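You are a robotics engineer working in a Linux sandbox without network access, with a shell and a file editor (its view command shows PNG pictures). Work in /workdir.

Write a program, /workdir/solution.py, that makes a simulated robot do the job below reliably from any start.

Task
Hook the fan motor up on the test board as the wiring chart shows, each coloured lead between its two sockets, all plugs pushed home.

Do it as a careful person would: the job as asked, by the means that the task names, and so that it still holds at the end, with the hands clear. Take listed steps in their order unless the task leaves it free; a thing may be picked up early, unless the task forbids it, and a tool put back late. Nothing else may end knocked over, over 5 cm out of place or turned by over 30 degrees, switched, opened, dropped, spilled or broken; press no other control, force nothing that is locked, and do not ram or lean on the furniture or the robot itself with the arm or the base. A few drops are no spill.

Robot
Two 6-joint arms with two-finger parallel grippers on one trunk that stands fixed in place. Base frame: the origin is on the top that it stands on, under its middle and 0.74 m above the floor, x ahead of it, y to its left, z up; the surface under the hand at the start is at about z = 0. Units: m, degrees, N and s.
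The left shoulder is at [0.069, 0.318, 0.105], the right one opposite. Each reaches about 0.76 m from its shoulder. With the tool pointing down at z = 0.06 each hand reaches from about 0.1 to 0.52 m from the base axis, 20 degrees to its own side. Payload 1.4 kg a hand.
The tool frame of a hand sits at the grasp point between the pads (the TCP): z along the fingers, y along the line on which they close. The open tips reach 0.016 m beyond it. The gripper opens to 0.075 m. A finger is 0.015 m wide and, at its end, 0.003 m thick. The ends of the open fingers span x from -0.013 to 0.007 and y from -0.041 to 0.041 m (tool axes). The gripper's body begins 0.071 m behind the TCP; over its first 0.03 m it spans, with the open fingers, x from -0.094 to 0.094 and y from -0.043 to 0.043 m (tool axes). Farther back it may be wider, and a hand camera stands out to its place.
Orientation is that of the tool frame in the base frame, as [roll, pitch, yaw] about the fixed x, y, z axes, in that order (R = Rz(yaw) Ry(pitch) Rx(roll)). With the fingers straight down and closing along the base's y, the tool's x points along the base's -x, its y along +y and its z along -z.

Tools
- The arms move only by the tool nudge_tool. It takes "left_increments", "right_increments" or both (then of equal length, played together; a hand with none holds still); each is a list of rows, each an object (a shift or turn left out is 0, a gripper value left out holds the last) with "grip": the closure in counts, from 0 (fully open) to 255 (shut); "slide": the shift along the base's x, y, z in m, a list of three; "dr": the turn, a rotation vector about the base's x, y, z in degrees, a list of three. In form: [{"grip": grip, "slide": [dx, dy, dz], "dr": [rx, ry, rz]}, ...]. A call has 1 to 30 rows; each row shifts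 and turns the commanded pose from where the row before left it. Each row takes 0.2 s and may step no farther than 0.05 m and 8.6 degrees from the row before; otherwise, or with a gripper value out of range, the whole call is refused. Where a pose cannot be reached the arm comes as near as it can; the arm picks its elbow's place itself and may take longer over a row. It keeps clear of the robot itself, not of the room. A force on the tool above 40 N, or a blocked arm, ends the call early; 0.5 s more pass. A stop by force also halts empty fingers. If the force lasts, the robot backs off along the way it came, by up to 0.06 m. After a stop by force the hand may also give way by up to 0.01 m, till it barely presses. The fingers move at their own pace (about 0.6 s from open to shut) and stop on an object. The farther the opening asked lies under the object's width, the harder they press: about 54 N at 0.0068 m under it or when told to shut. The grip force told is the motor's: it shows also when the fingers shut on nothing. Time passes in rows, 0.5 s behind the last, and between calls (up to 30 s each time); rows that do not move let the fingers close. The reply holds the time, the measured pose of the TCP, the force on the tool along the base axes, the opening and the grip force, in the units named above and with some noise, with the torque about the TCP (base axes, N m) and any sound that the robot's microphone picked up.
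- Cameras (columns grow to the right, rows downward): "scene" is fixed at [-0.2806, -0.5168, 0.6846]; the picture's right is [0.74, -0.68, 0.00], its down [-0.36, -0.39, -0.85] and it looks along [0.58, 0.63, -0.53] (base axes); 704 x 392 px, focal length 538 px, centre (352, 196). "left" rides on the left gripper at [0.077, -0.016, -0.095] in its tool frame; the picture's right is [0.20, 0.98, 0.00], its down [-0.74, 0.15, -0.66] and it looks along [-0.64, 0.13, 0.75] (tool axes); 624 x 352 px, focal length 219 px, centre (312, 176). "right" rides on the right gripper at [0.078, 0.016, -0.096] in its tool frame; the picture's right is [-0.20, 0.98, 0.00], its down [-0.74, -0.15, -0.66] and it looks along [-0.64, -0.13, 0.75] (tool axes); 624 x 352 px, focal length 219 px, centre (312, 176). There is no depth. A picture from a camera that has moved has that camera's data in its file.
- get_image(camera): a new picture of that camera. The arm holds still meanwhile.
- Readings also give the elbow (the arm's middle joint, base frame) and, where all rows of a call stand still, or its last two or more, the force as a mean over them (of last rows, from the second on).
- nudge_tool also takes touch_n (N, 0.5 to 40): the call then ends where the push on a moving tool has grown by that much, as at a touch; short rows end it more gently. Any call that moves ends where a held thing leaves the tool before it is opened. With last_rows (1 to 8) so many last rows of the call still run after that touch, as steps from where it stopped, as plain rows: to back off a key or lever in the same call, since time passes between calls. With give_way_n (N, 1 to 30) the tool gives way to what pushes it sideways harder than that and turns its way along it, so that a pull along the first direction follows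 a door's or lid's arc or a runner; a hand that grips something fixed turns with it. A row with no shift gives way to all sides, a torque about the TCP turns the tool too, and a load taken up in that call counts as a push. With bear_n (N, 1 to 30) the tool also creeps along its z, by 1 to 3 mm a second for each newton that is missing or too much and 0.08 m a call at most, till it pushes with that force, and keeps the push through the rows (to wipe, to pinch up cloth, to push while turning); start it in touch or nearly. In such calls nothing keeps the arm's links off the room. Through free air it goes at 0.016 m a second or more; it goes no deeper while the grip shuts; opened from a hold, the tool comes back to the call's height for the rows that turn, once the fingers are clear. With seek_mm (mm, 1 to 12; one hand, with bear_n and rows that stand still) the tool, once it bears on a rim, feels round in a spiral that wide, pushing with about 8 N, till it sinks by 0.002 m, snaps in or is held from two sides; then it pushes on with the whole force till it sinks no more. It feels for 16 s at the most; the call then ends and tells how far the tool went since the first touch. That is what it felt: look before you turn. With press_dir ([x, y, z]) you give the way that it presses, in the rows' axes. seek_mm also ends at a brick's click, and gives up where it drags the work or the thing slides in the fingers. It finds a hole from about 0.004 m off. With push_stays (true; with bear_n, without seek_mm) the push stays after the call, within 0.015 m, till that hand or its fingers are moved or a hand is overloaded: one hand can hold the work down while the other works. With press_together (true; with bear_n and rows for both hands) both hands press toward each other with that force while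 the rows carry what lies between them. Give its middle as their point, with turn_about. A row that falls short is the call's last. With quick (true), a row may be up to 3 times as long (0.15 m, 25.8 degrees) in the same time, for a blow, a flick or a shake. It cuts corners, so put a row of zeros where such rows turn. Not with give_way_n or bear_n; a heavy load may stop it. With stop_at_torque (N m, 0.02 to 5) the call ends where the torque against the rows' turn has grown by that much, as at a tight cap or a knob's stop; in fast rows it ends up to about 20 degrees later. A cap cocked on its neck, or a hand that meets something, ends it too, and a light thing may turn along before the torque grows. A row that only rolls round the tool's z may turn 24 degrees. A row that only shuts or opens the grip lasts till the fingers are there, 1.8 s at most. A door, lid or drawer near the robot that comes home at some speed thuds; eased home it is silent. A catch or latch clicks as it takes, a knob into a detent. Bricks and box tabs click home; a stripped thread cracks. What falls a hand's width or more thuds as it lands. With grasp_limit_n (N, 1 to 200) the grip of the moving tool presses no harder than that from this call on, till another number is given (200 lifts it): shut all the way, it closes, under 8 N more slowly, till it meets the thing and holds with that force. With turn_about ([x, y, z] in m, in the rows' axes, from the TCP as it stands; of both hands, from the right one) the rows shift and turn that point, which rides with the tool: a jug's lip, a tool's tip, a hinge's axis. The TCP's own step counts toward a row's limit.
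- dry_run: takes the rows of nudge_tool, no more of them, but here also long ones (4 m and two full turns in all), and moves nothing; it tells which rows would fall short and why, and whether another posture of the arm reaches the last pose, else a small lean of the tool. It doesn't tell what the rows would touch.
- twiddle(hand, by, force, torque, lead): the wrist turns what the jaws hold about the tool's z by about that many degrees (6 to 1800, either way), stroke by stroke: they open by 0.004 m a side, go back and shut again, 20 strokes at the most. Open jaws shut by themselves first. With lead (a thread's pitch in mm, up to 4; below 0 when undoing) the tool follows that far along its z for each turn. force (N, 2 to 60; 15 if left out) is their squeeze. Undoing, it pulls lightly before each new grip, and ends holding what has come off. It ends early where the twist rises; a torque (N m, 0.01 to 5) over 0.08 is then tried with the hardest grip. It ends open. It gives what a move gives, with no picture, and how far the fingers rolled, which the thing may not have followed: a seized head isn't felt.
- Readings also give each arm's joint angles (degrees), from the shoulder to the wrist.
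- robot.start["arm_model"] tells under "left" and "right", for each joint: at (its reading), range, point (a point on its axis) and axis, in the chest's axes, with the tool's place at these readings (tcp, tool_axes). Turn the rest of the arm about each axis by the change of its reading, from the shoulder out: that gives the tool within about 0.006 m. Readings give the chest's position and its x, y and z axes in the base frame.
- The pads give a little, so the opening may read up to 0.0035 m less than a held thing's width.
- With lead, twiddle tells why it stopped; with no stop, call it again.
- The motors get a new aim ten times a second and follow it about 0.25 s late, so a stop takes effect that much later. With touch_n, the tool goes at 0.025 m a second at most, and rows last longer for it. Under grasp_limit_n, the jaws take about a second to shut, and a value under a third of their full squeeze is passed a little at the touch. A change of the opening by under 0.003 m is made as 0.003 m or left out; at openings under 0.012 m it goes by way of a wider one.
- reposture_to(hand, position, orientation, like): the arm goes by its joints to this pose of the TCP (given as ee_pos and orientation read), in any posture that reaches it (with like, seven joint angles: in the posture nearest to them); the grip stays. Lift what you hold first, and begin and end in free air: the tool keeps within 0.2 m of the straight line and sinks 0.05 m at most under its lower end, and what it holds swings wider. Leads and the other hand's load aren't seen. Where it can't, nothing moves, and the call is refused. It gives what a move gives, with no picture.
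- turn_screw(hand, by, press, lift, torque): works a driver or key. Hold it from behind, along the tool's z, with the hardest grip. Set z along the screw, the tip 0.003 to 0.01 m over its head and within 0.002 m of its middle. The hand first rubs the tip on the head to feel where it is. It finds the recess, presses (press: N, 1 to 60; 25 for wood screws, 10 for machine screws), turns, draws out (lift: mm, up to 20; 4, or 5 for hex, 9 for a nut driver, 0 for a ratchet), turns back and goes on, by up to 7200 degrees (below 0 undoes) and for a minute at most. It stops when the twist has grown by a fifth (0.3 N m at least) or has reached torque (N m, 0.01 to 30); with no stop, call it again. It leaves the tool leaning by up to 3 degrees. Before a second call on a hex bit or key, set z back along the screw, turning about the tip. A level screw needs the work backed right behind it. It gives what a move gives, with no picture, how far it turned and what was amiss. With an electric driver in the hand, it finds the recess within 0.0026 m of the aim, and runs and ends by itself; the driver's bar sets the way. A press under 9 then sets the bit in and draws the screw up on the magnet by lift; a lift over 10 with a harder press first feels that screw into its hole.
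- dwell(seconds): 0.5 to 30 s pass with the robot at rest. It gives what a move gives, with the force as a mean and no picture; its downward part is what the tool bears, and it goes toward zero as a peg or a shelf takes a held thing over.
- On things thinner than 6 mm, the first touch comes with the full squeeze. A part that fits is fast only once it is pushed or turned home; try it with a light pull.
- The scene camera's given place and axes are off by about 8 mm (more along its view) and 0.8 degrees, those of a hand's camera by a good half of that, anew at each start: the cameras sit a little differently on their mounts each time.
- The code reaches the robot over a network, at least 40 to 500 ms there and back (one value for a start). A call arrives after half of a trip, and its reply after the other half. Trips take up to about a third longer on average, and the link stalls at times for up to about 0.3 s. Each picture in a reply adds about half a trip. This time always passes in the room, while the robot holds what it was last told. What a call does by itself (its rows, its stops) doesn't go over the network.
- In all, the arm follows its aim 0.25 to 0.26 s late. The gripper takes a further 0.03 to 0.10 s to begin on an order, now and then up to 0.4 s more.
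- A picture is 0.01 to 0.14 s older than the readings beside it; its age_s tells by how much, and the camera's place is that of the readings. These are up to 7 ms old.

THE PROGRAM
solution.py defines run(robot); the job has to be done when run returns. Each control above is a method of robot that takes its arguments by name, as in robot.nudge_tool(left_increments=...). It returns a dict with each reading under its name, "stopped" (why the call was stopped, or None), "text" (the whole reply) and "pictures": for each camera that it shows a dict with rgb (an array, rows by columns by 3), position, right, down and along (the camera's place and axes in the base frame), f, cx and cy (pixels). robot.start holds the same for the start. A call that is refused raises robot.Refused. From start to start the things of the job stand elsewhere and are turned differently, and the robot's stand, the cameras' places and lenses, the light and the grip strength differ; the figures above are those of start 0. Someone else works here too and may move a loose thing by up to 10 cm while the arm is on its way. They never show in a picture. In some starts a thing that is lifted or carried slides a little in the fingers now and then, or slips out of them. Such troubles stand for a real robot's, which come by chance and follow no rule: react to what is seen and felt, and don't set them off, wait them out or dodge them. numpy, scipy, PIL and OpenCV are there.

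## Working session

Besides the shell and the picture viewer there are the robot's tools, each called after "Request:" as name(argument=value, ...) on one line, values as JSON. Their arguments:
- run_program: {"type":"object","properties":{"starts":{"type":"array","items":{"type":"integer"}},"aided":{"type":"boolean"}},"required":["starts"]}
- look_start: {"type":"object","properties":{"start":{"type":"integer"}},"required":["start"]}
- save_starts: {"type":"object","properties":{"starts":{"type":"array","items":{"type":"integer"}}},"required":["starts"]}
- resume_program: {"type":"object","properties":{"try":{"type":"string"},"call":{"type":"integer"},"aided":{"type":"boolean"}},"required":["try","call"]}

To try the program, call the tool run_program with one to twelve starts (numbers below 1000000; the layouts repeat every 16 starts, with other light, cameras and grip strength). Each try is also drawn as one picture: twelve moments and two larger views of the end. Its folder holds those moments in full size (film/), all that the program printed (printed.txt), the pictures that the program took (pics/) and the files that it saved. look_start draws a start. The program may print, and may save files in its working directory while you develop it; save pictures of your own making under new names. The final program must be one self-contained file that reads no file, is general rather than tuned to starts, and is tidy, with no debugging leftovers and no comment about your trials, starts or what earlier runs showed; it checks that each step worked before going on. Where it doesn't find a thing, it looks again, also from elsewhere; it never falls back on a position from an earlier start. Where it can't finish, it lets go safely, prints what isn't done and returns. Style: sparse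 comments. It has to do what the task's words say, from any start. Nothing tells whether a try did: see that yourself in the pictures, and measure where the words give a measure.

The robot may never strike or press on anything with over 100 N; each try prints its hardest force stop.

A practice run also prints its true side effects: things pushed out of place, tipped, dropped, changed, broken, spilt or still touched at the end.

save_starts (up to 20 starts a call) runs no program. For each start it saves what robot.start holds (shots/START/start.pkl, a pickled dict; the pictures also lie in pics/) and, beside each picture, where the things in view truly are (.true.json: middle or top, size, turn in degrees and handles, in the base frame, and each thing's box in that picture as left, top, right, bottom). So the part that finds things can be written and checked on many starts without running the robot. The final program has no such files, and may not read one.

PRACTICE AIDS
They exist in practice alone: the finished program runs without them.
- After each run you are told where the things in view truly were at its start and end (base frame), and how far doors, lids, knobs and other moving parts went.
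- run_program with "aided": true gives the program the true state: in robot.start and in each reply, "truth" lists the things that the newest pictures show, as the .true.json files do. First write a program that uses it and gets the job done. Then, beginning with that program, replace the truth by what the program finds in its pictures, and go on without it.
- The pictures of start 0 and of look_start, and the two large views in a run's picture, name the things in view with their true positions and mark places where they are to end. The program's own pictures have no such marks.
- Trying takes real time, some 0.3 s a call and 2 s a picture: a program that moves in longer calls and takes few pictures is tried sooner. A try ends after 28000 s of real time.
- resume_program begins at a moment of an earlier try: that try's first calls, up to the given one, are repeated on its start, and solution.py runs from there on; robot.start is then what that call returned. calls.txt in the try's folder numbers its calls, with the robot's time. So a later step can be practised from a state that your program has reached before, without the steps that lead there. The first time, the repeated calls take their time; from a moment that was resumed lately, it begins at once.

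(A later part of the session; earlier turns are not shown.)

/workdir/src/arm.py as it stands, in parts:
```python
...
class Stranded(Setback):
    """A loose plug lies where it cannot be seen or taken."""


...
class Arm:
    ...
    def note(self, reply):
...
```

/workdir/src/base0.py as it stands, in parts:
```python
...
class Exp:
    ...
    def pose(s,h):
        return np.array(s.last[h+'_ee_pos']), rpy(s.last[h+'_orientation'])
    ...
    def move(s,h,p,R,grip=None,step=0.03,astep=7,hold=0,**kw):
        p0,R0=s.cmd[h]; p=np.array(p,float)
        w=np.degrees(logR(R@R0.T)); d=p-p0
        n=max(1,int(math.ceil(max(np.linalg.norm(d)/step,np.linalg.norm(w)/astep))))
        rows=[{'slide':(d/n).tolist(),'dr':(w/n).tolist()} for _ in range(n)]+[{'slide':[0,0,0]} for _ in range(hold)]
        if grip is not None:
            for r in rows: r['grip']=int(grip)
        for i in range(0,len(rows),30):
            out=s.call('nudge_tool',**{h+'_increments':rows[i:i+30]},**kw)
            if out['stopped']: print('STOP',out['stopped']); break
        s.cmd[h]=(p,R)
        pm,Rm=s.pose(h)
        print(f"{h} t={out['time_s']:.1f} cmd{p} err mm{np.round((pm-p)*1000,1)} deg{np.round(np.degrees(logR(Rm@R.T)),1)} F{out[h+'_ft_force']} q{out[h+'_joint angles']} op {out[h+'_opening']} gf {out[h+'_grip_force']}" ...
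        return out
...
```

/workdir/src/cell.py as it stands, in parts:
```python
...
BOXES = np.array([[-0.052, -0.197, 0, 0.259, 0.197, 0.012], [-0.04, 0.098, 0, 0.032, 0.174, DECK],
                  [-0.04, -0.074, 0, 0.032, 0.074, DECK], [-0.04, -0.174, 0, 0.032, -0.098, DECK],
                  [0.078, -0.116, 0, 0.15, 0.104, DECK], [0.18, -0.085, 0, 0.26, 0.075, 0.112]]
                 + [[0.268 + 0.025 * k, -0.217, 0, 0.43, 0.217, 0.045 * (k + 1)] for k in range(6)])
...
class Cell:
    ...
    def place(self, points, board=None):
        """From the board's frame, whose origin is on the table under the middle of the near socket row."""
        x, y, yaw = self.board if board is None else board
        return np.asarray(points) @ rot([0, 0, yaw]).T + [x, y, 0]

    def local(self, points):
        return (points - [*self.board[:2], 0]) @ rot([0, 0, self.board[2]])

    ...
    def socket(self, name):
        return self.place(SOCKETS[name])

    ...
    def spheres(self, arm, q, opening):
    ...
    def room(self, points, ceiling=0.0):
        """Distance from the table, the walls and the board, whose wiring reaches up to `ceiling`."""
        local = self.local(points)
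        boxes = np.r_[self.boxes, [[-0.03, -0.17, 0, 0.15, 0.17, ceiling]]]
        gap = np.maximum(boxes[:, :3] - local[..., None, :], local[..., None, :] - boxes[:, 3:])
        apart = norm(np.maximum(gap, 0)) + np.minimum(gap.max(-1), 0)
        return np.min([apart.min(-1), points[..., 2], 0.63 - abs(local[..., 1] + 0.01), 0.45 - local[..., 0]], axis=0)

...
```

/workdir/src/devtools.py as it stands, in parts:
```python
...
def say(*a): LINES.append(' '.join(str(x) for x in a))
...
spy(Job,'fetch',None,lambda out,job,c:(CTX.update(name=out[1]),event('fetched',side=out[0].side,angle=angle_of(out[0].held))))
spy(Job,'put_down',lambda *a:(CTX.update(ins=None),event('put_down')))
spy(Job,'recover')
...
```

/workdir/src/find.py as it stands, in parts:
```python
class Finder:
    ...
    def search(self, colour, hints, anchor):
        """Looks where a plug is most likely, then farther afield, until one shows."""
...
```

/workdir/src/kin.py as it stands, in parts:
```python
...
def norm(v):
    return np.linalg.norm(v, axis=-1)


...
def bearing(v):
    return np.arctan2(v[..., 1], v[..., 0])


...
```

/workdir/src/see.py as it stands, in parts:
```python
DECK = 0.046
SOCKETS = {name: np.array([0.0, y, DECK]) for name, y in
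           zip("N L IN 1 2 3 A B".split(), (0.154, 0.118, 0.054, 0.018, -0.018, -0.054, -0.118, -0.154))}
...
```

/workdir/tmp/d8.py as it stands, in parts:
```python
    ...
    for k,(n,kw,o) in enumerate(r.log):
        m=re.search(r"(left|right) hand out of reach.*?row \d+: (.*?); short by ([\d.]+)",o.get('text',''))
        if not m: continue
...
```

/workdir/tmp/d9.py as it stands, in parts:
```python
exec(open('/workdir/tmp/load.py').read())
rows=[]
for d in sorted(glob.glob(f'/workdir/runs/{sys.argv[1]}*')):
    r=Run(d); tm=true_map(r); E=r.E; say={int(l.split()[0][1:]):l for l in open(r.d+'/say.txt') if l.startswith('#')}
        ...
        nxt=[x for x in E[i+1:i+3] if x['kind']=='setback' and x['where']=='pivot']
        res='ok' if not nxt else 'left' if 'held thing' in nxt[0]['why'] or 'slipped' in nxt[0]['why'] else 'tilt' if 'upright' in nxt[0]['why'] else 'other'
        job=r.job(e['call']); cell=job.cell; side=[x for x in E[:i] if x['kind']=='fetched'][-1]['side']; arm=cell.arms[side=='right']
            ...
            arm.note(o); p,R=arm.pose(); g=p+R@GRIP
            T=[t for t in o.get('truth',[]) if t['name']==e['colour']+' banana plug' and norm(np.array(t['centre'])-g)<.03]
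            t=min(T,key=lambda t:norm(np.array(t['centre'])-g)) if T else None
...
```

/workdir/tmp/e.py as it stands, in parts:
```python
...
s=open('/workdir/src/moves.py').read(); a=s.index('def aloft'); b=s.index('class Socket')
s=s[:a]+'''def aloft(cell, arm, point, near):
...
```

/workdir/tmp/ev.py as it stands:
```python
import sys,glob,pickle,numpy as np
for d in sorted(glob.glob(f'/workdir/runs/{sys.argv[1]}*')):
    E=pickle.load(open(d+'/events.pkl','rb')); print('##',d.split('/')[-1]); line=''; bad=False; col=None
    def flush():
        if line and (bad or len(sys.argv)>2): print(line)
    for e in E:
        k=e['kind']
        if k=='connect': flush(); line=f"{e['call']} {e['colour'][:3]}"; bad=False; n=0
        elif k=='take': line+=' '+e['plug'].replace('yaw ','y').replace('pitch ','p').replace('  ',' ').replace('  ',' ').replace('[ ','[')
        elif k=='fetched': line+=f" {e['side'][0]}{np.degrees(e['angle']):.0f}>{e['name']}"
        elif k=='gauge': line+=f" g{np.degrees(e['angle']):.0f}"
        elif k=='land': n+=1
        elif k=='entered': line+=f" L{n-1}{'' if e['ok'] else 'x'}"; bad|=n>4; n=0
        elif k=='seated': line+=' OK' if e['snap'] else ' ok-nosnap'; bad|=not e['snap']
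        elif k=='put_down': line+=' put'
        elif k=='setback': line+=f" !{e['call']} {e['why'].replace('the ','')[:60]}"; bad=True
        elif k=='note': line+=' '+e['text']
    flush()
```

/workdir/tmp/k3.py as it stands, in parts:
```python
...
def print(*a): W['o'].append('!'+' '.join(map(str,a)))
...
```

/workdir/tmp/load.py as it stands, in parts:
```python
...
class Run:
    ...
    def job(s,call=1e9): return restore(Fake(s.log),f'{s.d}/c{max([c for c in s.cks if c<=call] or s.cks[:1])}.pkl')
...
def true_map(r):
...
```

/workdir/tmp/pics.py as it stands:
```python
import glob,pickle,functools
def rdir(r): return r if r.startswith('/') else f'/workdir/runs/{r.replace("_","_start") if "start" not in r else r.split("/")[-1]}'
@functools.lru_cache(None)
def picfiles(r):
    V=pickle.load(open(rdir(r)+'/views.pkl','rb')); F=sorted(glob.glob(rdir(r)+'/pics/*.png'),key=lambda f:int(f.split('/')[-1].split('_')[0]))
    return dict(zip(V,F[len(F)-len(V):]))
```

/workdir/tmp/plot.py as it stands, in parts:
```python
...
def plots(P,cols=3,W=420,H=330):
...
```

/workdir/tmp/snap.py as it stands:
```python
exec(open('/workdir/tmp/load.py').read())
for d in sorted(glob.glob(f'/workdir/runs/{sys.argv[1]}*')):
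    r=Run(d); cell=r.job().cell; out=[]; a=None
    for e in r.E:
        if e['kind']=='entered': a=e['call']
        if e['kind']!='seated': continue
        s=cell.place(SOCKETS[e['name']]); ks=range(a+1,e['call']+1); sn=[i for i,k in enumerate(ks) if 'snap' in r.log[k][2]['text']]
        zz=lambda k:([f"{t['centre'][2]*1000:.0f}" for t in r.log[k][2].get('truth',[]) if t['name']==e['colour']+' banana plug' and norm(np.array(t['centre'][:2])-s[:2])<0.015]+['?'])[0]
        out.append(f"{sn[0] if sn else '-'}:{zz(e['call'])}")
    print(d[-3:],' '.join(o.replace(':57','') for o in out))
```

```bash
cd /workdir && cat > tmp/d11.py <<'EOF'
# where the loose plug truly was at fetch failures
exec(open('/workdir/tmp/load.py').read())
for d in sorted(glob.glob(f'/workdir/runs/{sys.argv[1]}*')):
    r=Run(d); tm=true_map(r); cell=r.job().cell; E=r.E; out=[]; prev=''
    for i,e in enumerate(E):
        if e['kind']=='setback' and e['where'] in('fetch','take') and 'out of reach' not in e['why']:
            kind='UNSEEN' if 'sight' in e['why'] else 'NOWAY' if 'no way' in e['why'] else 'GONE' if 'where it' in e['why'] else 'MISS' if 'shut' in e['why'] else 'FORCE'
            pos=None; ks=[e['call']-3-j for j in range(8)] if kind=='MISS' else sorted(range(max(0,e['call']-12),min(len(r.log),e['call']+4)),key=lambda k:abs(k-e['call']))
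            for k in ks:
                T=[t for t in r.log[k][2].get('truth',[]) if t['name']==e['colour']+' banana plug' and not(abs(t['centre'][2]-.058)<.003 and min(t['tilt'],180-t['tilt'])<3)]
                if T: pos=' '.join('(%.0f %.0f %.0f t%d)'%(*cell.local(tm(t['centre']))*1e3,t['tilt']) for t in T); break
            tk=E[i-1]['plug'].replace('yaw ','y').replace('pitch ','p') if E[i-1]['kind']=='take' else ''
            op=' op%.1f'%(min(r.log[e['call']-1][2].get(s+'_opening',1) for s in('left','right'))*1e3) if kind=='MISS' else ''
            out.append(f"{e['call']}{e['colour'][:3]} {prev}>{kind} {' '.join(tk.split())}{op} {pos or ''}"); prev=''
        elif e['kind']=='setback': prev='drop' if 'held thing' in e['why'] else prev
        elif e['kind']=='put_down': prev='put'
        elif e['kind']=='note' and e['text'].startswith('lay'): prev=' '.join(e['text'].split())
    print(d[-3:],cell.board[:2].round(2),'; '.join(out))
EOF
python3 tmp/d11.py 027
```

```text
114 [0.29 0.23] 155bla lay[-190 -116]>GONE  ; 162bla >GONE  ; 249red put>NOWAY  (-118 -41 10 t101); 431yel put>MISS [-109 117 7] y96 p1 s0.78 op20.9 (-120 139 9 t99); 435yel >NOWAY  (-142 72 7 t90); 549whi lay[-113 219]>MISS [-65 231 7] y160 p0 s0.79 op0.0 (-73 235 7 t89)
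115 [ 0.29 -0.18] 279whi drop>GONE  (110 -165 26 t61) (107 176 22 t66); 285whi >GONE  (110 -165 26 t61) (107 176 22 t66); 407yel lay[-175 57]>UNSEEN  (-9 100 54 t77); 443yel lay[-175 57]>UNSEEN  (9 85 28 t58); 479yel lay[-193 65]>UNSEEN  (3 85 27 t59); 514yel lay[-193 65]>UNSEEN  (3 85 28 t57); 548yel lay[-193 65]>UNSEEN  (1 85 28 t57); 583yel lay[-193 65]>UNSEEN  (2 85 28 t57); 620yel lay[-172 103]>UNSEEN  (3 85 28 t58); 659red lay[-175 21]>MISS [-155 138 7] y158 p0 s0.89 op10.4 (-160 142 7 t90)
116 [ 0.29 -0.08] 83blu lay[-175 228]>MISS [-110 344 6] y121 p-0 s0.88 op9.3 (-116 348 7 t90); 116blu put>MISS [-96 50 6] y130 p1 s0.78 op9.9 (-99 58 7 t90); 475yel lay[-190 -21]>MISS [-153 82 7] y159 p0 s0.84 op0.0 (-158 85 8 t81); 563red put>MISS [-106 -78 7] y111 p1 s0.83 op10.4 (-120 -91 10 t101) (-107 -70 6 t90); 786bla lay[ -17 -307]>FORCE [ -40 -208 7] y-29 p-0 s0.60 (-28 -209 6 t90); 792bla >NOWAY  (-28 -209 7 t88); 843pur put>GONE  (-8 -167 55 t74)
117 [0.25 0.23] 96bla lay[-156 -85]>NOWAY  ; 132bla >UNSEEN  ; 289red drop>MISS [ 67 133 29] y156 p-2 s0.85 op9.9 (60 136 25 t64); 304red >MISS [ 65 125 28] y162 p-2 s0.84 op9.9 (58 126 26 t62); 358red drop>UNSEEN  (55 122 20 t82); 403red put>NOWAY  (-118 143 8 t83); 470yel lay[-155 -88]>UNSEEN  (-190 -147 7 t90); 550yel lay[-155 -88]>FORCE [ -66 -148 7] y-94 p-1 s0.93 (-61 -159 6 t90); 656yel put>GONE  (-114 -91 9 t79) (-66 -190 9 t98); 772blu lay[ 83 311]>MISS [-136 -200 6] y99 p0 s0.88 op0.0 (-156 -189 7 t90) (-138 -193 7 t90); 787blu >FORCE [-162 -195 6] y88 p-0 s0.95 (-177 -191 6 t90) (-146 -195 7 t90)
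118 [ 0.29 -0.17] 393red put>MISS [-159 222 7] y159 p-0 s0.94 op0.0 (-164 224 7 t90) (-123 22 7 t90); 405red >MISS [-159 221 7] y159 p-0 s0.93 op0.0 (-164 224 7 t90) (-123 22 7 t90)
119 [ 0.29 -0.07] 128blu drop>UNSEEN  (68 178 19 t90); 198blu put>NOWAY  (-193 48 7 t90); 299whi lay[-174 -59]>MISS [-144 -126 6] y-146 p0 s0.83 op0.0 (-150 -127 7 t88); 389yel put>GONE  (-21 -169 53 t90); 400yel >UNSEEN  (-21 -169 53 t90); 454red lay[-166 -53]>GONE  (-85 120 17 t55) (-18 97 53 t90); 463red >GONE  (-85 120 17 t55) (-18 97 53 t90); 724bla lay[ -23 -327]>MISS [ 77 -298 6] y-67 p1 s0.86 op23.1 (79 -305 8 t82); 735bla >MISS [ 73 -296 6] y-67 p0 s0.85 op0.0 (73 -298 7 t90)
120 [0.28 0.03] 715blu drop>FORCE [ 84 165 18] y75 p1 s0.88 (87 200 21 t101)
121 [0.25 0.22] 241red lay[-155 -124]>NOWAY  (-132 -219 6 t90); 273red lay[-155 -124]>NOWAY  (-143 -182 7 t90); 399yel lay[-153 -130]>FORCE [ -65 -166 7] y-106 p-1 s0.87 (-67 -170 8 t82); 492whi lay[-127 -124]>UNSEEN  (76 -189 20 t84)
122 [0.31 0.02] 178bla lay[-186 -80]>MISS [-109 -41 6] y147 p0 s0.64 op0.0 ; 195bla >MISS [-107 -42 6] y150 p0 s0.68 op0.0 ; 201bla >NOWAY  
123 [0.29 0.03] 146bla lay[ 17 -307]>UNSEEN  ; 295bla put>UNSEEN  ; 485yel drop>UNSEEN  (91 155 22 t71); 719bro lay[-190 57]>MISS [-133 2 6] y-19 p-0 s0.89 op0.0 (-119 23 7 t90)
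126 [ 0.29 -0.08] 225whi lay[-173 -60]>NOWAY  (-116 -186 7 t90); 328yel lay[-190 -19]>UNSEEN  (-22 -23 63 t55); 364yel lay[-190 -19]>UNSEEN  (16 0 54 t80); 399yel lay[-170 -18]>UNSEEN  (19 -2 54 t81); 433yel lay[-166 -54]>UNSEEN  (56 3 30 t52); 464yel lay[-190 -19]>NOWAY  (-255 33 6 t90); 736bla put>NOWAY  
129 [0.24 0.18] 133bla put>GONE  (111 251 7 t90) (149 243 7 t90); 473whi lay[-137 -43]>UNSEEN  (55 3 31 t48); 522whi lay[-137 -43]>UNSEEN  (57 -1 29 t55); 555whi lay[-137 -43]>UNSEEN  (4 -40 52 t90); 588whi lay[-137 -43]>UNSEEN  (-4 -34 52 t90); 649whi drop>MISS [-71 -15 11] y-37 p4 s0.67 op0.0 (-66 -18 11 t100); 652whi >NOWAY  (-67 -19 11 t100); 687bro lay[-137 -46]>UNSEEN  (3 -43 80 t123); 723bro lay[-127 -88]>UNSEEN  (64 -67 27 t60); 748bro lay[-137 -46]>NOWAY  (-162 -120 7 t90); 775bro lay[-137 -46]>GONE  (-107 -106 8 t85); 824blu put>MISS [-113 -114 6] y125 p0 s0.87 op0.0 (-81 -258 7 t90) (-122 -109 9 t77); 836blu >MISS [-114 -104 6] y118 p1 s0.83 op0.0 (-89 -265 7 t90) (-117 -98 7 t90); 846blu >MISS [-115 -98 6] y120 p1 s0.87 op0.0 (-92 -266 7 t90) (-118 -92 7 t86)
```

```bash
cd /workdir && cat > tmp/s.sh <<'EOF'
# s.sh RUN from to
awk -v a=$2 -v b=$3 '/^#/{n=substr($1,2)+0} n>=a && n<=b' runs/$1/say.txt | sed -E 's/ +/ /g; s/\[ /[/g; s/ r\[[^]]*\]//; s/^(#[0-9]+) [0-9.]+ /\1 /' | cut -c1-${4:-150}
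EOF
sh tmp/s.sh 027_start115 455 460; echo; sh tmp/s.sh 027_start118 389 392;  sh tmp/s.sh 027_start116 80 82; sh tmp/s.sh 027_start122 175 177; sh tmp/s.sh 027_start129 833 835; cat tmp/q14.py | cut -c1-250
```

```text
#456 r plug_in/lay_out n32 p[-119 43 207] e[-0.5 4.8 1.4] F[2.3 -1.8 0. ] op 0.012 
 LAY [-193. 64.7 6.5]
 FACE 90 outlet 1 mate at 156
#457 r approach/carry/travel n10 p[-12 -24 106] e[-2.5 -1.5 1.1] F[1.5 2.3 3.6] op 0.0118 tip[-11.7 -1.1 17. ] 
#458 look r approach/sight
#459 r approach/land n7 p[-11 -25 88] e[0.4 0.4 5.8] F[1.3 -0.5 10.1] op 0.012 tip[-12.2 -2.2 -1. ] 
 T [6.4 -0. 41.8] phi 15.5 socket corr [0.2 0.4 -0. ]
#460 r enter/land n7 p[-1 -22 83] e[0.4 0.5 1.5] F[0. -0.5 3. ] op 0.012 tip[-1.4 0.2 -5.5] 

#389 look r fetch/look
 known red ['[-159 222 7] yaw 159 pitch -0 s0.94']
 plan [-159 222 7] yaw 159 pitch -0 s0.94 -> right cost 0.60 phi 57 open 0.035 to 3
#390 r fetch/take n6 p[-154 221 33] e[0.9 1.1 0.2] F[0.4 0.5 1.4] op 0.0347 
#391 r fetch/take n3 p[-154 222 31] e[0.6 2.1 16.6] F[2.5 1.2 13.4] op 0.0347 
#392 r take/shut n0 p[-154 222 31] e[0.6 2. 16.7] F[0.5 -3. 11.1] op 0.0 
#80 l fetch/take n7 p[-108 340 33] e[-0.6 -0.5 0.9] F[0. -0.6 2.3] op 0.0351 
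#81 l fetch/take n3 p[-108 339 29] e[-0.8 -0.5 15.4] F[1.3 0.2 14.6] op 0.0348 
#82 l take/shut n0 p[-108 339 25] e[-0.9 -0.9 11.3] F[0.4 0.5 9.3] op 0.0093 
#175 r fetch/take n6 p[-108 -42 34] e[-0.3 -0.2 0.6] F[0.6 0. 2.9] op 0.0351 
#176 r fetch/take n3 p[-108 -41 27] e[-0.4 0.4 11.7] F[-1.7 -3.5 10.5] op 0.0345 
#177 r take/shut n0 p[-107 -38 29] e[1.3 3.9 13.8] F[0.8 -1.6 7.1] op 0.0 
#833 l fetch/take n6 p[-113 -103 32] e[1. 2.1 -0.9] F[0.8 -0.6 1.4] op 0.035 ['stops so far: 1, the hardest at 40 N']
#834 l fetch/take n3 p[-112 -105 26] e[1.4 -0.1 11. ] F[0.5 -0.4 10.1] op 0.035 ['stops so far: 1, the hardest at 40 N']
#835 l take/shut n0 p[-114 -103 27] e[-0.5 2.3 12.3] F[0. 0.1 9.5] op 0.0 ['stops so far: 1, the hardest at 40 N']
# where was the mate after the first plug went in (truth), versus the spot aimed at
exec(open('/workdir/tmp/load.py').read())
import re
out=[]
for d in sorted(glob.glob(f'/workdir/runs/{sys.argv[1]}*')):
    r=Run(d); cell=r.job().cell; lay=None
    for i,e in enumerate(r.E):
        if e['kind']=='note' and e['text'].startswith('lay'): lay=e
        if e['kind']=='connect' and lay and lay['colour']==e['colour']:
            nxt=next((x for x in r.E[i+1:] if x['kind'] in('fetched','setback')),None); s=cell.place(SOCKETS[lay['name']]); m=None
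            for k in range(e['call']+1,nxt['call']-2):
                for t in r.log[k][2].get('truth',[]):
                    if t['name']==e['colour']+' banana plug' and norm(np.array(t['centre'])-s-[0,0,.011])>.01: m=t
            aim=np.array(re.findall(r'-?\d+',lay['text']),int); loc=None if m is None else (cell.local(np.array(m['centre']))*1000).round().astype(int)
            out.append((d[-3:],e['call'],lay['name'],aim,loc,nxt.get('why','ok')[:12],norm(aim-SOCKETS[lay['name']][:2]*1000),None if m is None else norm(loc[:2]-SOCKETS[lay['name']][:2]*1000))); lay=None
ok=[o for o in out if o[5]=='ok' and o[4] is not None]
print(len(out),'ok',len(ok),'miss',np.percentile([norm(o[4][:2]-o[3]) for o in ok],[25,50,75,90]).round(),'aimed',np.percentile([o[6] for o in ok],[10,50,90]).round(),'got',np.percentile([o[7] for o in ok],[10,50,90]).round())
for o in out:
    if o[5]!='ok': print(*o[:6])
```

```bash
cd /workdir && cat > tmp/d12.py <<'EOF'
# blocked descents at take
exec(open('/workdir/tmp/load.py').read())
import re
ez=[]
for d in sorted(glob.glob(f'/workdir/runs/{sys.argv[1]}*')):
    r=Run(d); tm=true_map(r)
    for l in open(r.d+'/say.txt'):
        if 'take/shut' in l and 'n0' in l:
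            k=int(l.split()[0][1:])
            if list(r.log[k][1].values())[0][0].get('grip')!=255: continue
            e=float(re.search(r' e\[(.*?)\]',l)[1].split()[2]); cell=r.job(k).cell; arm=cell.arms[l.split()[2]=='r']; arm.note(r.log[k][2]); op=arm.opening; arm.note(r.log[k-1][2]); ez.append((e,op*1e3))
            if e>6.5 or not .0112<op<.0138:
                arm.held=None; p,R=arm.pose(); c,rad=cell.spheres(arm,arm.q,arm.opening); g=cell.room(c[3:-4])-rad[3:-4]; i=g.argmin()+3
                near=[(t['name'][:3],((tm(t['centre'])-p)@R*1e3).round().astype(int).tolist()) for t in r.log[k-1][2].get('truth',[]) if t['name'].endswith('plug') and norm(tm(t['centre'])-p)<.13]
                near=[n for n in near if abs(n[1][1])<55 and n[1][0]<20]
                print(d[-3:],k,arm.side[0],'e%.0f op%.1f'%(e,op*1e3),(p*1e3).round().astype(int)[:2],'h%.0f lean%.0f tilt%.0f'%(np.degrees(bearing(-R[:,0])),-np.degrees(np.arcsin(R[2,0])),np.degrees(np.arcsin(R[2,1]))),'sph',i,'gap%.0f'%(g.min()*1e3),(cell.local(c[i])*1e3).round().astype(int),*near)
ez=np.array(ez); ok=(ez[:,1]>11.2)&(ez[:,1]<13.8); print(len(ez),np.percentile(ez[ok,0],[5,25,50,75,95]))
EOF
python3 tmp/d12.py 027 | sed -E 's/ +/ /g; s/\[ /[/g'
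```

```text
114 430 l e1 op20.9 [180 346] h-86 lean-16 tilt-10 sph 8 gap1 [-48 23 49] ('blu', [-94, -36, -10])
114 548 l e12 op0.0 [223 461] h-24 lean-21 tilt-10 sph 5 gap10 [-31 195 61] ('whi', [2, 4, 25])
114 635 l e11 op11.5 [196 8] h30 lean-16 tilt-0 sph 10 gap4 [-18 -157 69] ('blu', [6, 1, 19])
115 193 r e7 op11.0 [192 -130] h51 lean-15 tilt-0 sph 13 gap3 [-13 95 84] ('bro', [3, 1, 20]) ('bro', [-107, -36, -61])
115 214 r e14 op11.8 [348 -305] h40 lean-16 tilt-11 sph 4 gap6 [49 -104 40] ('bro', [9, 0, 18])
115 259 r e7 op11.6 [194 -189] h75 lean-15 tilt-0 sph 5 gap9 [-64 20 54] ('whi', [3, 0, 16])
115 297 r e7 op12.4 [403 -338] h92 lean-13 tilt-1 sph 6 gap5 [82 -121 67] ('whi', [4, 2, 11])
115 658 r e9 op10.4 [142 -40] h-18 lean-21 tilt10 sph 8 gap10 [-44 136 63] ('red', [2, 1, 20])
115 713 r e10 op12.6 [160 -111] h4 lean-16 tilt1 sph 7 gap13 [-32 28 67]
116 82 l e11 op9.3 [188 261] h-60 lean-39 tilt-0 sph 23 gap9 [-9 202 106] ('blu', [-5, -2, 25]) ('red', [-99, -51, -52])
116 115 r e9 op9.9 [194 -29] h-48 lean-16 tilt10 sph 6 gap5 [-58 30 58] ('blu', [3, 1, 19])
116 474 r e13 op0.0 [139 6] h-21 lean-22 tilt0 sph 8 gap9 [-41 90 60] ('yel', [-3, 0, 23])
116 562 r e8 op10.4 [182 -155] h-70 lean-17 tilt-0 sph 8 gap7 [-28 -153 61] ('red', [-14, -13, 12]) ('red', [2, 14, 18])
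116 717 r e7 op12.2 [320 -413] h83 lean-33 tilt-1 sph 4 gap8 [16 -320 19] ('bla', [3, 0, 14]) ('pur', [-42, -1, -15])
116 786 r e0 op0.0 [246 -288] h-27 lean-10 tilt10 sph 4 gap11 [-23 -196 34] ('bla', [-11, 0, 15])
117 76 l e7 op11.9 [131 205] h11 lean-14 tilt10 sph 7 gap6 [-15 -51 60]
117 193 l e8 op10.6 [168 169] h-69 lean-20 tilt20 sph 6 gap6 [-61 -96 54]
117 268 l e8 op10.6 [154 136] h-66 lean-21 tilt10 sph 6 gap5 [-59 -122 55] ('red', [2, -1, 19])
117 288 l e12 op9.9 [317 355] h-24 lean-19 tilt0 sph 3 gap2 [70 110 55] ('red', [2, 4, 26])
117 303 l e9 op9.9 [313 352] h-18 lean-7 tilt-0 sph 3 gap2 [66 104 53] ('red', [3, -2, 20])
117 339 l e7 op10.9 [149 46] h-100 lean-16 tilt-1 sph 4 gap17 [-81 -193 28] ('blu', [-23, -53, 12]) ('blu', [-19, -14, 9]) ('red', [-1, 4, 16])
117 410 l e3 op11.2 [318 -4] h-128 lean-29 tilt0 sph 3 gap18 [47 -225 29] ('yel', [-1, -6, 21])
117 550 l e0 op10.6 [179 86] h-106 lean29 tilt20 sph 4 gap3 [-54 -144 37] ('yel', [-5, -2, 18])
117 559 l e10 op10.6 [185 80] h-103 lean35 tilt20 sph 4 gap3 [-54 -147 34] ('yel', [-3, -3, 19])
117 771 l e12 op0.0 [111 25] h-84 lean-15 tilt-10 sph 4 gap16 [-118 -208 27] ('blu', [9, -14, 24]) ('blu', [4, 3, 19])
117 787 r e0 op0.0 [90 44] h91 lean-15 tilt22 sph 3 gap16 [-143 -173 27] ('blu', [2, -4, 22]) ('blu', [8, -16, 19]) ('yel', [-100, -50, -28])
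118 132 r e11 op11.7 [185 -134] h-52 lean-15 tilt0 sph 6 gap6 [-58 25 58] ('bro', [5, -2, 15])
118 251 l e7 op11.7 [147 -227] h-128 lean43 tilt10 sph 18 gap8 [-71 54 35] ('yel', [-2, 3, 18])
118 392 r e17 op0.0 [134 50] h-21 lean-33 tilt0 sph 9 gap14 [-62 169 41] ('red', [-6, -2, 25])
118 404 r e16 op0.0 [134 48] h-21 lean-33 tilt0 sph 9 gap14 [-62 167 40] ('red', [-6, -1, 25])
118 499 r e12 op11.3 [394 34] h24 lean25 tilt-20 sph 17 gap3 [-11 185 78]
119 298 r e13 op0.0 [140 -195] h24 lean-26 tilt-21 sph 7 gap8 [-42 -89 59] ('whi', [-4, 5, 18])
119 504 r e15 op11.7 [364 -227] h45 lean-11 tilt-1 sph 4 gap9 [70 -134 50] ('red', [6, -1, 19])
119 723 r e1 op23.1 [361 -364] h112 lean-25 tilt-0 sph 4 gap8 [51 -290 19] ('bla', [5, 2, 11])
119 734 r e14 op0.0 [361 -362] h113 lean-32 tilt-1 sph 9 gap11 [48 -185 39] ('bla', [-5, 4, 22])
120 715 l e0 op0.0 [364 194] h-105 lean-16 tilt-1 sph 5 gap4 [44 137 62] ('blu', [19, -1, 14])
121 409 l e10 op11.7 [181 65] h-115 lean23 tilt20 sph 4 gap7 [-58 -166 38] ('blu', [-69, -25, 41]) ('yel', [-3, -1, 18])
122 177 r e14 op0.0 [197 -16] h-33 lean-15 tilt0 sph 6 gap8 [-61 -40 58]
122 194 r e14 op0.0 [200 -18] h-30 lean-15 tilt1 sph 6 gap7 [-59 -39 58]
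123 220 r e10 op11.1 [229 -67] h103 lean37 tilt-21 sph 3 gap1 [-51 -95 38]
123 329 r e12 op11.8 [427 -174] h-15 lean35 tilt20 sph 18 gap6 [8 -201 53]
123 718 l e2 op0.0 [160 27] h-19 lean-8 tilt-1 sph 8 gap14 [-28 11 73] ('bro', [-4, 49, 12])
129 229 l e8 op11.9 [104 -114] h-74 lean35 tilt-20 sph 4 gap13 [-109 -291 24] ('bla', [-1, 2, 18])
129 617 l e8 op10.6 [171 139] h-110 lean25 tilt19 sph 4 gap4 [-55 -43 35] ('whi', [-7, -2, 18])
129 648 r e19 op0.0 [162 162] h-37 lean1 tilt12 sph 4 gap7 [-58 -3 49] ('whi', [-9, -3, 27]) ('yel', [-63, 44, -10]) ('red', [-85, 16, -16])
129 823 l e12 op0.0 [127 60] h-55 lean-15 tilt1 sph 14 gap7 [-25 -169 88] ('blu', [7, -6, 22])
129 835 l e12 op0.0 [125 71] h-62 lean-15 tilt0 sph 14 gap14 [-33 -168 84] ('blu', [5, -2, 20])
129 845 l e12 op0.0 [123 77] h-60 lean-15 tilt0 sph 8 gap12 [-26 -162 67] ('blu', [4, 1, 19])
271 [0.38 1.9 2.7 4. 6.6 ]
```

```bash
cd /workdir && cat > tmp/d13.py <<'EOF'
exec(open('/workdir/tmp/load.py').read()); exec(open('/workdir/tmp/plot.py').read())
import re
edges=[]
for b in BOXES[1:5]:
    c=np.array([[b[0],b[1]],[b[3],b[1]],[b[3],b[4]],[b[0],b[4]],[b[0],b[1]]])
    for a,e in zip(c,c[1:]): edges+=[[*p,DECK] for p in np.linspace(a,e,int(norm(e-a)/.002))]
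edges=np.array(edges); D=[]
for d in sorted(glob.glob('/workdir/runs/027*')+glob.glob('/workdir/runs/025*')):
    r=Run(d)
    for l in open(r.d+'/say.txt'):
        if 'take/shut' in l and 'n0' in l:
            k=int(l.split()[0][1:])
            if list(r.log[k][1].values())[0][0].get('grip')!=255: continue
            e=float(re.search(r' e\[(.*?)\]',l)[1].split()[2]); cell=r.job(k).cell; arm=cell.arms[l.split()[2]=='r']; arm.note(r.log[k-1][2]); p,R=arm.pose()
            D.append((e,(cell.place(edges)-p)@R,arm.opening/2,d[-3:],k))
pickle.dump(D,open('/workdir/tmp/edge.pkl','wb'))
EOF
python3 tmp/d13.py; cat > tmp/d14.py <<'EOF'
import pickle,collections
exec(open('/workdir/tmp/plot.py').read())
from scipy.spatial import ConvexHull
D=pickle.load(open('/workdir/tmp/edge.pkl','rb')); P=collections.defaultdict(list)
fin=ConvexHull([[x,y,z] for y0,y1,z,xs in((0,.0035,.016,(.007,-.007)),(0,.032,-.066,(.008,-.094))) for x in xs for y in(y0,y1)]+[[.008,.029,-.048]]).equations
palm=ConvexHull([[x,y,z] for x in(-.094,.008) for y in(-.05,.05) for z in(-.066,-.09)]).equations
for e,pts,w,r,k in D:
    a=np.c_[pts[:,0],abs(pts[:,1])-w,pts[:,2]]; df=(a@fin[:,:3].T+fin[:,3]).max(1); dp=(pts@palm[:,:3].T+palm[:,3]).max(1); c='r' if e>6.5 else 'g'
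    m=min(df.min(),dp.min())
    if m<.02: P['model gap vs blocked'].append((m*1e3,e,c,dp.min()<df.min()))
    if m<.005:
        i=np.minimum(df,dp).argmin(); P['contact x,z'].append((pts[i,0]*1e3,pts[i,2]*1e3,c,dp.min()<df.min())); P['contact x, y-w'].append((pts[i,0]*1e3,a[i,1]*1e3,c,dp.min()<df.min()))
plots(P)
EOF
python3 tmp/d14.py
```

```text
(no output)
```

View /workdir/tmp/a.png

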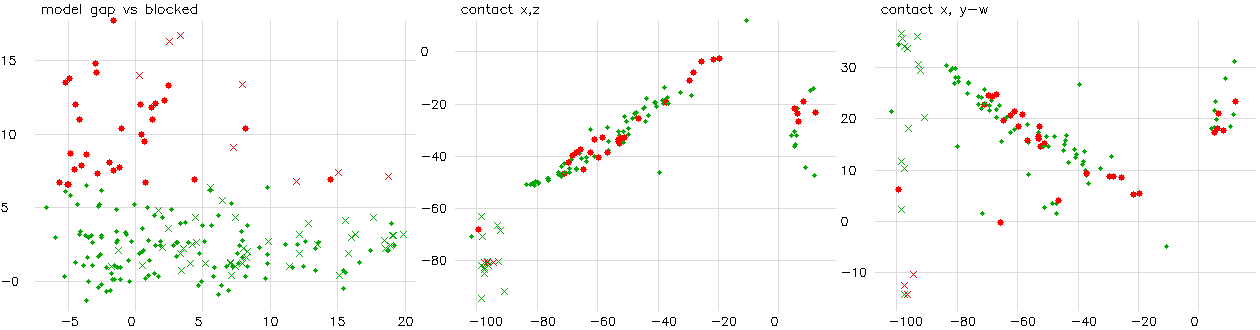

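```bash
cd /workdir
cat > tmp/d15.py <<'EOF'
exec(open('/workdir/tmp/load.py').read())
import re
I=lambda v:','.join('%.0f'%(x*100) for x in v)
for name in sys.argv[1:]:
    r=Run(name); tm=true_map(r); say={int(l.split()[0][1:]):l for l in open(r.d+'/say.txt') if l.startswith('#')}; print(name)
    for e in [e for e in r.E if e['kind']=='note' and e['text'].startswith('lay') and e['colour'] not in('black','purple')][:7]:
        k=e['call']; cell=r.job(k).cell; arm=cell.arms[say[k].split()[2]=='r']; out=[]; s=cell.socket(e['name'])
        for j in list(range(k-3,k+2))+[k+9]:
            o=r.log[j][2]
            if 'left_ee_pos' not in o: continue
            arm.note(o); p,R=arm.pose(); T=[t for t in o.get('truth',[]) if t['name']==e['colour']+' banana plug' and norm(tm(t['centre'])-p)>.04 and norm(tm(t['centre'])-s)>.02]
            out.append(I(cell.local(p))+('^%.0f'%(R[2,2]*10) if p[2]>.2 else '')+(' M'+I(cell.local(tm(T[0]['centre']))) if T else ''))
        print(' ',k,e['name'],' '.join(e['text'].split()),' | '.join(out))
EOF
python3 tmp/d15.py 027_115 027_126 027_129
```

```text
027_115
  59 N lay[-185 112] -2,-18,8 M-12,-26,1 | 2,-24,41^-2 M-4,-26,9 | -1,4,33^-4 M4,-3,6 | -12,10,20 M-12,18,1 | -1,14,11 M-12,18,1 | 0,15,7 M-12,18,1
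  172 L lay[-146 85] 3,15,8 M3,22,1 | 1,13,36^-5 M10,15,7 | -7,8,34^-6 M-0,10,7 | -11,11,19 M-12,4,1 | 1,13,10 M-10,4,1 | -0,13,7 M-11,4,1
  306 1 lay[-186 55] 4,-16,8 M11,14,3 | 4,-21,34^-6 M9,-8,7 | -14,10,30^-6 M-9,10,2 | -12,4,18 M-8,9,1 | -0,1,10 M-8,9,1 | -0,1,7 M-8,9,1
  331 1 lay[-156 85] 1,2,10 M-7,10,1 | 0,1,11 M-7,10,1 | -4,4,35^-4 M-7,8,3 | -11,5,19 M-9,10,1 | -1,1,11 M-9,10,1 | -0,1,7 M-8,11,1
  383 2 lay[-175 57] 4,-16,8 M18,-24,1 | 10,-17,35^-6 M15,-23,5 | -11,11,35^-3 M2,11,9 | -11,3,18 M-1,11,6 | -1,-2,10 M-1,10,5 | -0,-3,7 M-1,10,5
  420 2 lay[-175 57] 2,-1,10 M-1,10,5 | 0,-2,11 M-1,10,5 | 0,2,37^-4 M-2,8,7 | -11,2,19 M0,8,3 | -1,-2,11 M1,8,3 | -0,-2,7 M1,8,3
  456 2 lay[-193 65] 0,-2,11 M1,8,3 | -0,5,37^-2 M-1,9,7 | -13,7,23^-9 M-1,8,3 | -12,4,21^-9 M-0,8,3 | -1,-2,11 M0,8,3 | -0,-2,7 M0,8,3
027_126
  66 N lay[-186 193] 4,-16,8 M-8,-28,1 | 5,-26,36^1 M10,-26,10 | 3,10,39^-0 M3,17,13 | -13,24,21^-5 M-8,27,1 | -1,14,10 M-7,25,1 | -0,14,7 M-7,25,1
  123 L lay[-166 153] 4,16,8 M7,27,1 | 3,19,35^-7 M8,18,4 | -11,13,36^-4 M1,14,8 | -10,14,20 M4,15,4 | 1,12,11 M6,16,3 | 2,14,11 M8,15,3
  210 1 lay[-173 -60] 4,15,8 M20,24,1 | 13,14,37^-5 M12,16,6 | -7,-9,34^-2 M-1,-9,6 | -10,-8,20^-6 M-12,-18,1 | 1,3,10 M-12,-18,1 | -0,3,7 M-12,-19,1
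  238 1 lay[-186 -22] -0,2,11 M-11,-19,1 | -6,-1,41^-6 M-1,2,8 | -12,-2,35^-5 M-10,1,6 | -11,-2,21^-9 M-16,2,1 | -1,1,10 M-18,2,1 | 0,1,7 M-18,3,1
  292 2 lay[-190 -19] 4,-16,8 M23,-24,1 | 12,-15,35^-4 M13,-21,6 | -15,0,35^-6 M-2,1,10 | -11,-4,21^-9 M-1,0,6 | -1,-3,11 M-1,-0,6 | -0,-3,9
  341 2 lay[-190 -19] 2,-0,12 M-2,-3,6 | 0,-2,12 M-2,-3,6 | -3,-4,37^-6 M-2,-3,7 | -11,-4,19 | -1,-3,11 | 0,-2,7
  377 2 lay[-170 -18] 0,-2,9 M2,-0,6 | 0,-2,12 M2,-0,6 | -3,-2,37^-5 M3,-0,7 | -12,-5,19 | -1,-3,11 | 0,-2,7
027_129
  262 3 lay[-114 -253] -2,18,8 M-1,23,1 | 6,24,37^-4 M3,33,7 | 11,-11,35^-5 M14,-13,5 | -4,-24,20 M-8,-24,1 | 1,-4,10 M-9,-22,1 | -0,-5,7 M-9,-22,1
  331 2 lay[-147 -50] 4,14,8 M12,-14,3 | 3,-1,36^-7 M11,-8,7 | -5,-7,22^-8 M-8,-9,1 | -8,-5,20 M-8,-8,1 | 1,-1,10 M-8,-8,1 | 0,-1,7 M-8,-8,1
  379 2 lay[-147 -50] 1,-3,10 M-9,-7,1 | -0,-1,11 M-9,-7,1 | 3,-4,36^-6 M-4,-8,6 | -8,-2,19 M-11,-10,1 | 1,-1,11 M-11,-10,1 | 0,-1,7 M-11,-10,1
  451 1 lay[-137 -43] 4,16,7 M27,23,1 | 13,28,36^-3 M12,26,4 | -8,-11,31^-5 M3,-2,6 | -5,-5,21^-9 M6,-0,3 | 1,3,10 M6,-0,3 | -0,3,7 M5,0,3
  486 1 lay[-137 -43] 2,2,9 M5,0,3 | 0,3,11 M5,0,3 | -1,-7,35^-1 M3,-3,6 | -6,-4,21^-8 M6,-0,3 | 1,3,10 M6,0,3 | -0,3,7 M6,0,3
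  535 1 lay[-137 -43] 1,1,10 M6,-0,3 | 0,2,11 M6,-0,3 | -0,-7,37^-3 M3,-4,7 | -5,-3,22^-9 M-0,-3,5 | 1,2,11 M0,-4,5 | 0,2,7 M0,-4,5
  569 1 lay[-137 -43] 0,3,11 M0,-4,5 | -0,-5,35^-0 M2,-2,7 | -7,-7,32^-6 M1,-3,6 | -3,-0,24^-8 M-2,-4,5 | 1,3,11 M-1,-3,5 | -0,2,7 M-0,-3,5
```

```bash
cd /workdir && cat > tmp/d16.py <<'EOF'
exec(open('/workdir/tmp/load.py').read())
import re
for name,k in (('027_116',303),('027_116',324),('027_120',186),('027_120',770),('025_113',379),('025_99',155),('027_116',283),('027_116',720),('027_118',230),('027_117',392),('025_106',337),('027_114',506),('027_116',574),('027_119',489),('027_119',672),('027_120',700),('027_120',732)):
    r=Run(name); tm=true_map(r); e=[e for e in r.E if e['call']<=k and e['kind']=='pivot'][-1]; job=r.job(k); cell=job.cell; seated=getattr(cell,'seated',None) or getattr(job,'seated',[])
    side=[x for x in r.E if x['kind']=='fetched' and x['call']<=k][-1]['side']; arm=cell.arms[side=='right']; out=[]
    for j in range(e['call'],k+2):
        o=r.log[j][2]; arm.note(o); p,R=arm.pose(); T=[t for t in o.get('truth',[]) if t['name']==e['colour']+' banana plug' and norm(tm(t['centre'])-p)<.03]
        out.append('L%.0f'%-np.degrees(np.arcsin(R[2,0]))+(' t%d'%T[0]['tilt'] if T else '')+' f%.0f'%o[side+'_grip_force'])
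    lead=[t for t in r.log[k][2]['truth'] if t['name']==e['colour']+' patch lead']
    print(name[4:],k,side[0],e['name'],'%.0f'%np.degrees(e['angle']),'w',int(e['wall'][1]*1e3),[n for n in seated if abs(SOCKETS[n][1]-e['wall'][1])<.05 and SOCKETS[n][0]==0],' | '.join(out),'F',arm.force.round(),np.degrees(arm.q).round().astype(int),lead and (cell.local(tm(lead[0]['centre']))*1e3).round().astype(int))
EOF
python3 tmp/d16.py | sed -E 's/ +/ /g; s/\[ /[/g'; python3 tmp/lift.py 027 | cut -c1-150; python3 tmp/snap.py 027 | tail -n 8 | cut -c1-250
```

```text
116 303 r IN 75 w -156 [] L-16 t90 f56 | L32 t43 f56 | L28 t46 f56 | L28 t46 f6 | L14 t41 f6 F [6. 6. 1.] [13 -1 117 46 87 15] [38 24 80]
116 324 r IN 69 w -156 [] L-21 t80 f56 | L25 t34 f56 | L22 t37 f56 | L22 t39 f7 | L14 t38 f5 F [6. 5. 2.] [14 -1 117 46 86 15] [39 24 81]
120 186 r AUX 69 w -156 ['B'] L-21 f60 | L23 f61 | L23 f7 | L15 f6 F [8. 1. 1.] [31 9 106 50 95 33] []
120 770 l COM 63 w 138 ['L', 'N'] L-28 t97 f60 | L18 t53 f60 | L17 t53 f8 | L14 t37 f7 F [8. -1. 2.] [26 5 111 48 96 29] [80 124 73]
113 379 l LOW 75 w 156 [] L-15 t100 f57 | L29 t56 f57 | L29 t57 f6 | L14 t42 f6 F [6. 2. 2.] [-8 -10 126 49 87 -8] [53 83 57]
99 155 r MID 57 w -156 [] L-33 t90 f54 | L16 t42 f54 | L16 t42 f7 | L14 t33 f5 F [7. -1. 1.] [-7 -2 118 47 89 -5] [79 -104 64]
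116 283 r IN 57 w -156 [] L-33 t97 f56 | L13 t52 f56 | L14 t54 f56 | L14 t67 f6 | L7 t84 f6 F [2. 4. 1.] [14 0 117 51 86 15] [39 26 80]
116 720 r RUN 57 w -156 ['A'] L-35 t129 f56 | L16 t82 f56 | L16 t82 f56 | L16 t87 f7 | L12 t82 f7 F [5. -0. 2.] [14 0 117 49 90 15] [64 -131 45]
118 230 r 2 57 w -156 [] L-32 t90 f52 | L15 t77 f52 | L15 t77 f6 | L16 t64 f5 F [8. 0. 1.] [-5 -2 118 46 91 -6] [178 -126 35]
117 392 l HI 75 w 174 [] L-14 t100 f50 | L28 t58 f50 | L30 t76 f50 | L30 t85 f5 | L16 t85 f5 F [1. 9. 1.] [-29 -10 126 57 104 60] [-6 94 80]
106 337 l MID 63 w 156 [] L-28 t102 f53 | L18 t80 f54 | L18 t82 f7 | L16 t83 f5 F [8. 1. 1.] [22 10 107 53 97 17] [53 80 62]
114 506 l 1 69 w 156 [] L-21 t90 f60 | L22 t46 f60 | L22 t46 f7 | L7 f0 F [-0. 1. -0.] [-17 1 116 54 87 -16] [111 227 31]
116 574 r 3 75 w -138 [] L-15 t90 f56 | L29 t46 f56 | L29 t46 f7 | L8 f0 F [-0. -0. -0.] [17 1 117 52 90 18] [25 -181 44]
119 489 r 3 63 w -156 [] L-27 t90 f52 | L17 t46 f52 | L17 t47 f7 | L8 f0 F [-0. -1. 0.] [13 1 116 54 90 14] [45 -47 91]
119 672 r A 75 w -156 [] L-15 t94 f52 | L28 t51 f52 | L28 t51 f7 | L7 f0 F [-1. -1. 0.] [13 2 115 55 90 13] [55 -16 95]
120 700 l COM 69 w 156 ['L', 'N'] L-21 t90 f60 | L23 t46 f60 | L23 t46 f6 | L8 t0 f0 F [2. 1. 0.] [23 3 114 53 93 26] [50 98 100]
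120 732 l COM 69 w 156 ['L', 'N'] L-21 t100 f60 | L24 t56 f60 | L24 t56 f6 | L8 t0 f0 F [2. 0. 0.] [24 3 114 53 94 26] [53 94 87]
114 end {} seen late 9
115 N blu (112, 58) -> (113, 59) blu N r connect/plug_in/let_go n0 p[ 0 145 64] e[ 0.3 -0.3
115 N blu (124, 59) -> (125, 60) blu COM r pivot/carry/travel n22 p[ 61 141 62] e[-0.7 2.5 1.5]
115 end {'N': 60, 'LOW': 58} seen late 8
116 end {} seen late 9
117 2 yel (565, 58) -> (566, 59) yel None l recover/let_go n3 p[ -55 -141 109] e[ 3.7 -2.7
117 end {'2': 101} seen late 7
118 end {} seen late 10
119 3 red (624, 58) -> (625, 59) red 3 r reseat/plug_in/let_go n0 p[ 3 -61 70] e[-0.5 0.6 0.6]
119 3 red (635, 59) -> (636, 60) red HI 
119 end {'3': 60, 'HI': 157} seen late 10
120 end {} seen late 10
121 2 yel (410, 58) -> (411, 60) yel MID l put_down/carry/travel n38 p[ 86 -202 189] e[0. 0. 0.]
121 end {} seen late 9
122 end {} seen late 11
123 end {} seen late 10
126 end {} seen late 12
129 end {} seen late 10
118 2 2 2 1 2 1 1 1 1 2 2 2:? -:? 2:? 2:? 2:?
119 2 1 2 2 1 2 2 0 2 -:56 -:? 2 -:58 2:58 2 2 2 2:? -:? -:? -:? 2:?
120 2:? -:? 1:? 2:? 1:? 1:? 2:? 1 2 -:59 2 1 2 1 1 1 -:60 -:59 1 1 2
121 2:? 2:? 2:? 2:? 1 1 1 1 1 -:59 -:58 2:58 1 2 1 2 1 1 1 -:59 1
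122 1:? 2:? 1:? 1:? 2:? 1 2 1 -:59 2 -:59 0 1 2 2 -:59 -:59 2 1
123 1:? 1:? 2:? 1:? 1:? 1:? 1 1 -:59 1 1 2 -:59 -:59 2 -:59 2 1 1 -:67 -:61 1 1
126 1 2 0 1 1 1 1 1 2 1 1 1 2 -:59 -:59 -:59 -:58 2 1 -:59 -:59 1 1:? 2 2 1:? 1:?
129 1:? -:? 2:? 2 1 2 2 2 2 1 2 2 -:59 1 1 1 1 1 1 1 2 2 1 2
```

```bash
cd /workdir
python3 tmp/ev.py 027_start115 | cut -c1-210 | grep -v "yel !" | cut -c1-200 | head -12; sh tmp/s.sh 027_start115 711 720 230
```

```text
## 027_start115
35 blu [-79 -282 6] y83 p0 s0.78 r57>N g14 lay[-185  112] h120/-168 L1 ok-nosnap pull h142/-168 SWEEP L2 ok-nosnap pull h120/-168 SWEEP L2 ok-nosnap pull h98/-168 SWEEP L2 OK
114 blu [-126 173 6] y131 p1 s0.75 r75>COM g26 h82/149 L1 ok-nosnap pull h98/149 SWEEP L2 OK
183 bro [-104 46 6] y-129 p0 s0.80 r75>IN !197 right arm stopped: stopped in row 1 (right hand): held thing
200 bro [57 -127 19] y-138 p0 s0.85 r75>IN g30 h68/89 L4 OK
247 whi [-100 -14 7] y-105 p0 s0.90 r75>1 !262 right arm stopped: stopped in row 11 (right hand): held thin
265 whi !279 white plug is not where it was
279 whi !285 white plug is not where it was
649 red [-155 138 7] y158 p0 s0.89 !659 fingers did not shut on a plug
700 bla [-134 64 6] y-176 p1 s0.73 r75>A g-25 !720 plug did not come upright in fingers put !721 right arm stopped: stopped in row 8 (right hand): force on t put !722 right arm stopped: stopped in row
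#711 r fetch/take n6 p[-135 64 34] e[-1.9 -0. 0.8] F[2.9 0.6 2.1] op 0.0346 
#712 r fetch/take n3 p[-134 65 27] e[-0.3 1.3 11.4] F[-2.3 -2.8 13. ] op 0.0344 
#713 r take/shut n0 p[-133 72 26] e[0.5 8. 10.4] F[-0.9 0.1 11.5] op 0.0126 
 wall [-0.022 -0.174 -1.5708]
#715 r pivot/carry/travel n22 p[22 -124 69] e[44.9 79.3 8.7] F[10.2 24.2 7.5] op 0.012 
#716 r connect/pivot n0 p[22 -124 69] e[44.8 79.3 8.5] F[9.6 23.8 6.6] op 0.0122 
#717 r connect/pivot n11 p[7 -110 79] e[32.2 54.9 15. ] F[10.9 18.6 -1.1] op 0.0122 
#718 r connect/pivot n0 p[7 -109 79] e[31.4 55.8 14.7] F[8.7 19.5 -1.2] op 0.012 
#719 r connect/pivot n9 p[2 -110 84] e[26. 43.9 5.6] F[8.8 13.7 -0.7] op 0.012 
 GAUGE T [-37. 0. 40.7] phi -24.6
#720 r connect/pivot n2 p[4 -116 85] e[27.7 58.9 6.9] F[3.5 22. -6.2] op 0.012 
SETBACK pivot the plug did not come upright in the fingers
PRINT the plug did not come upright in the fingers
```

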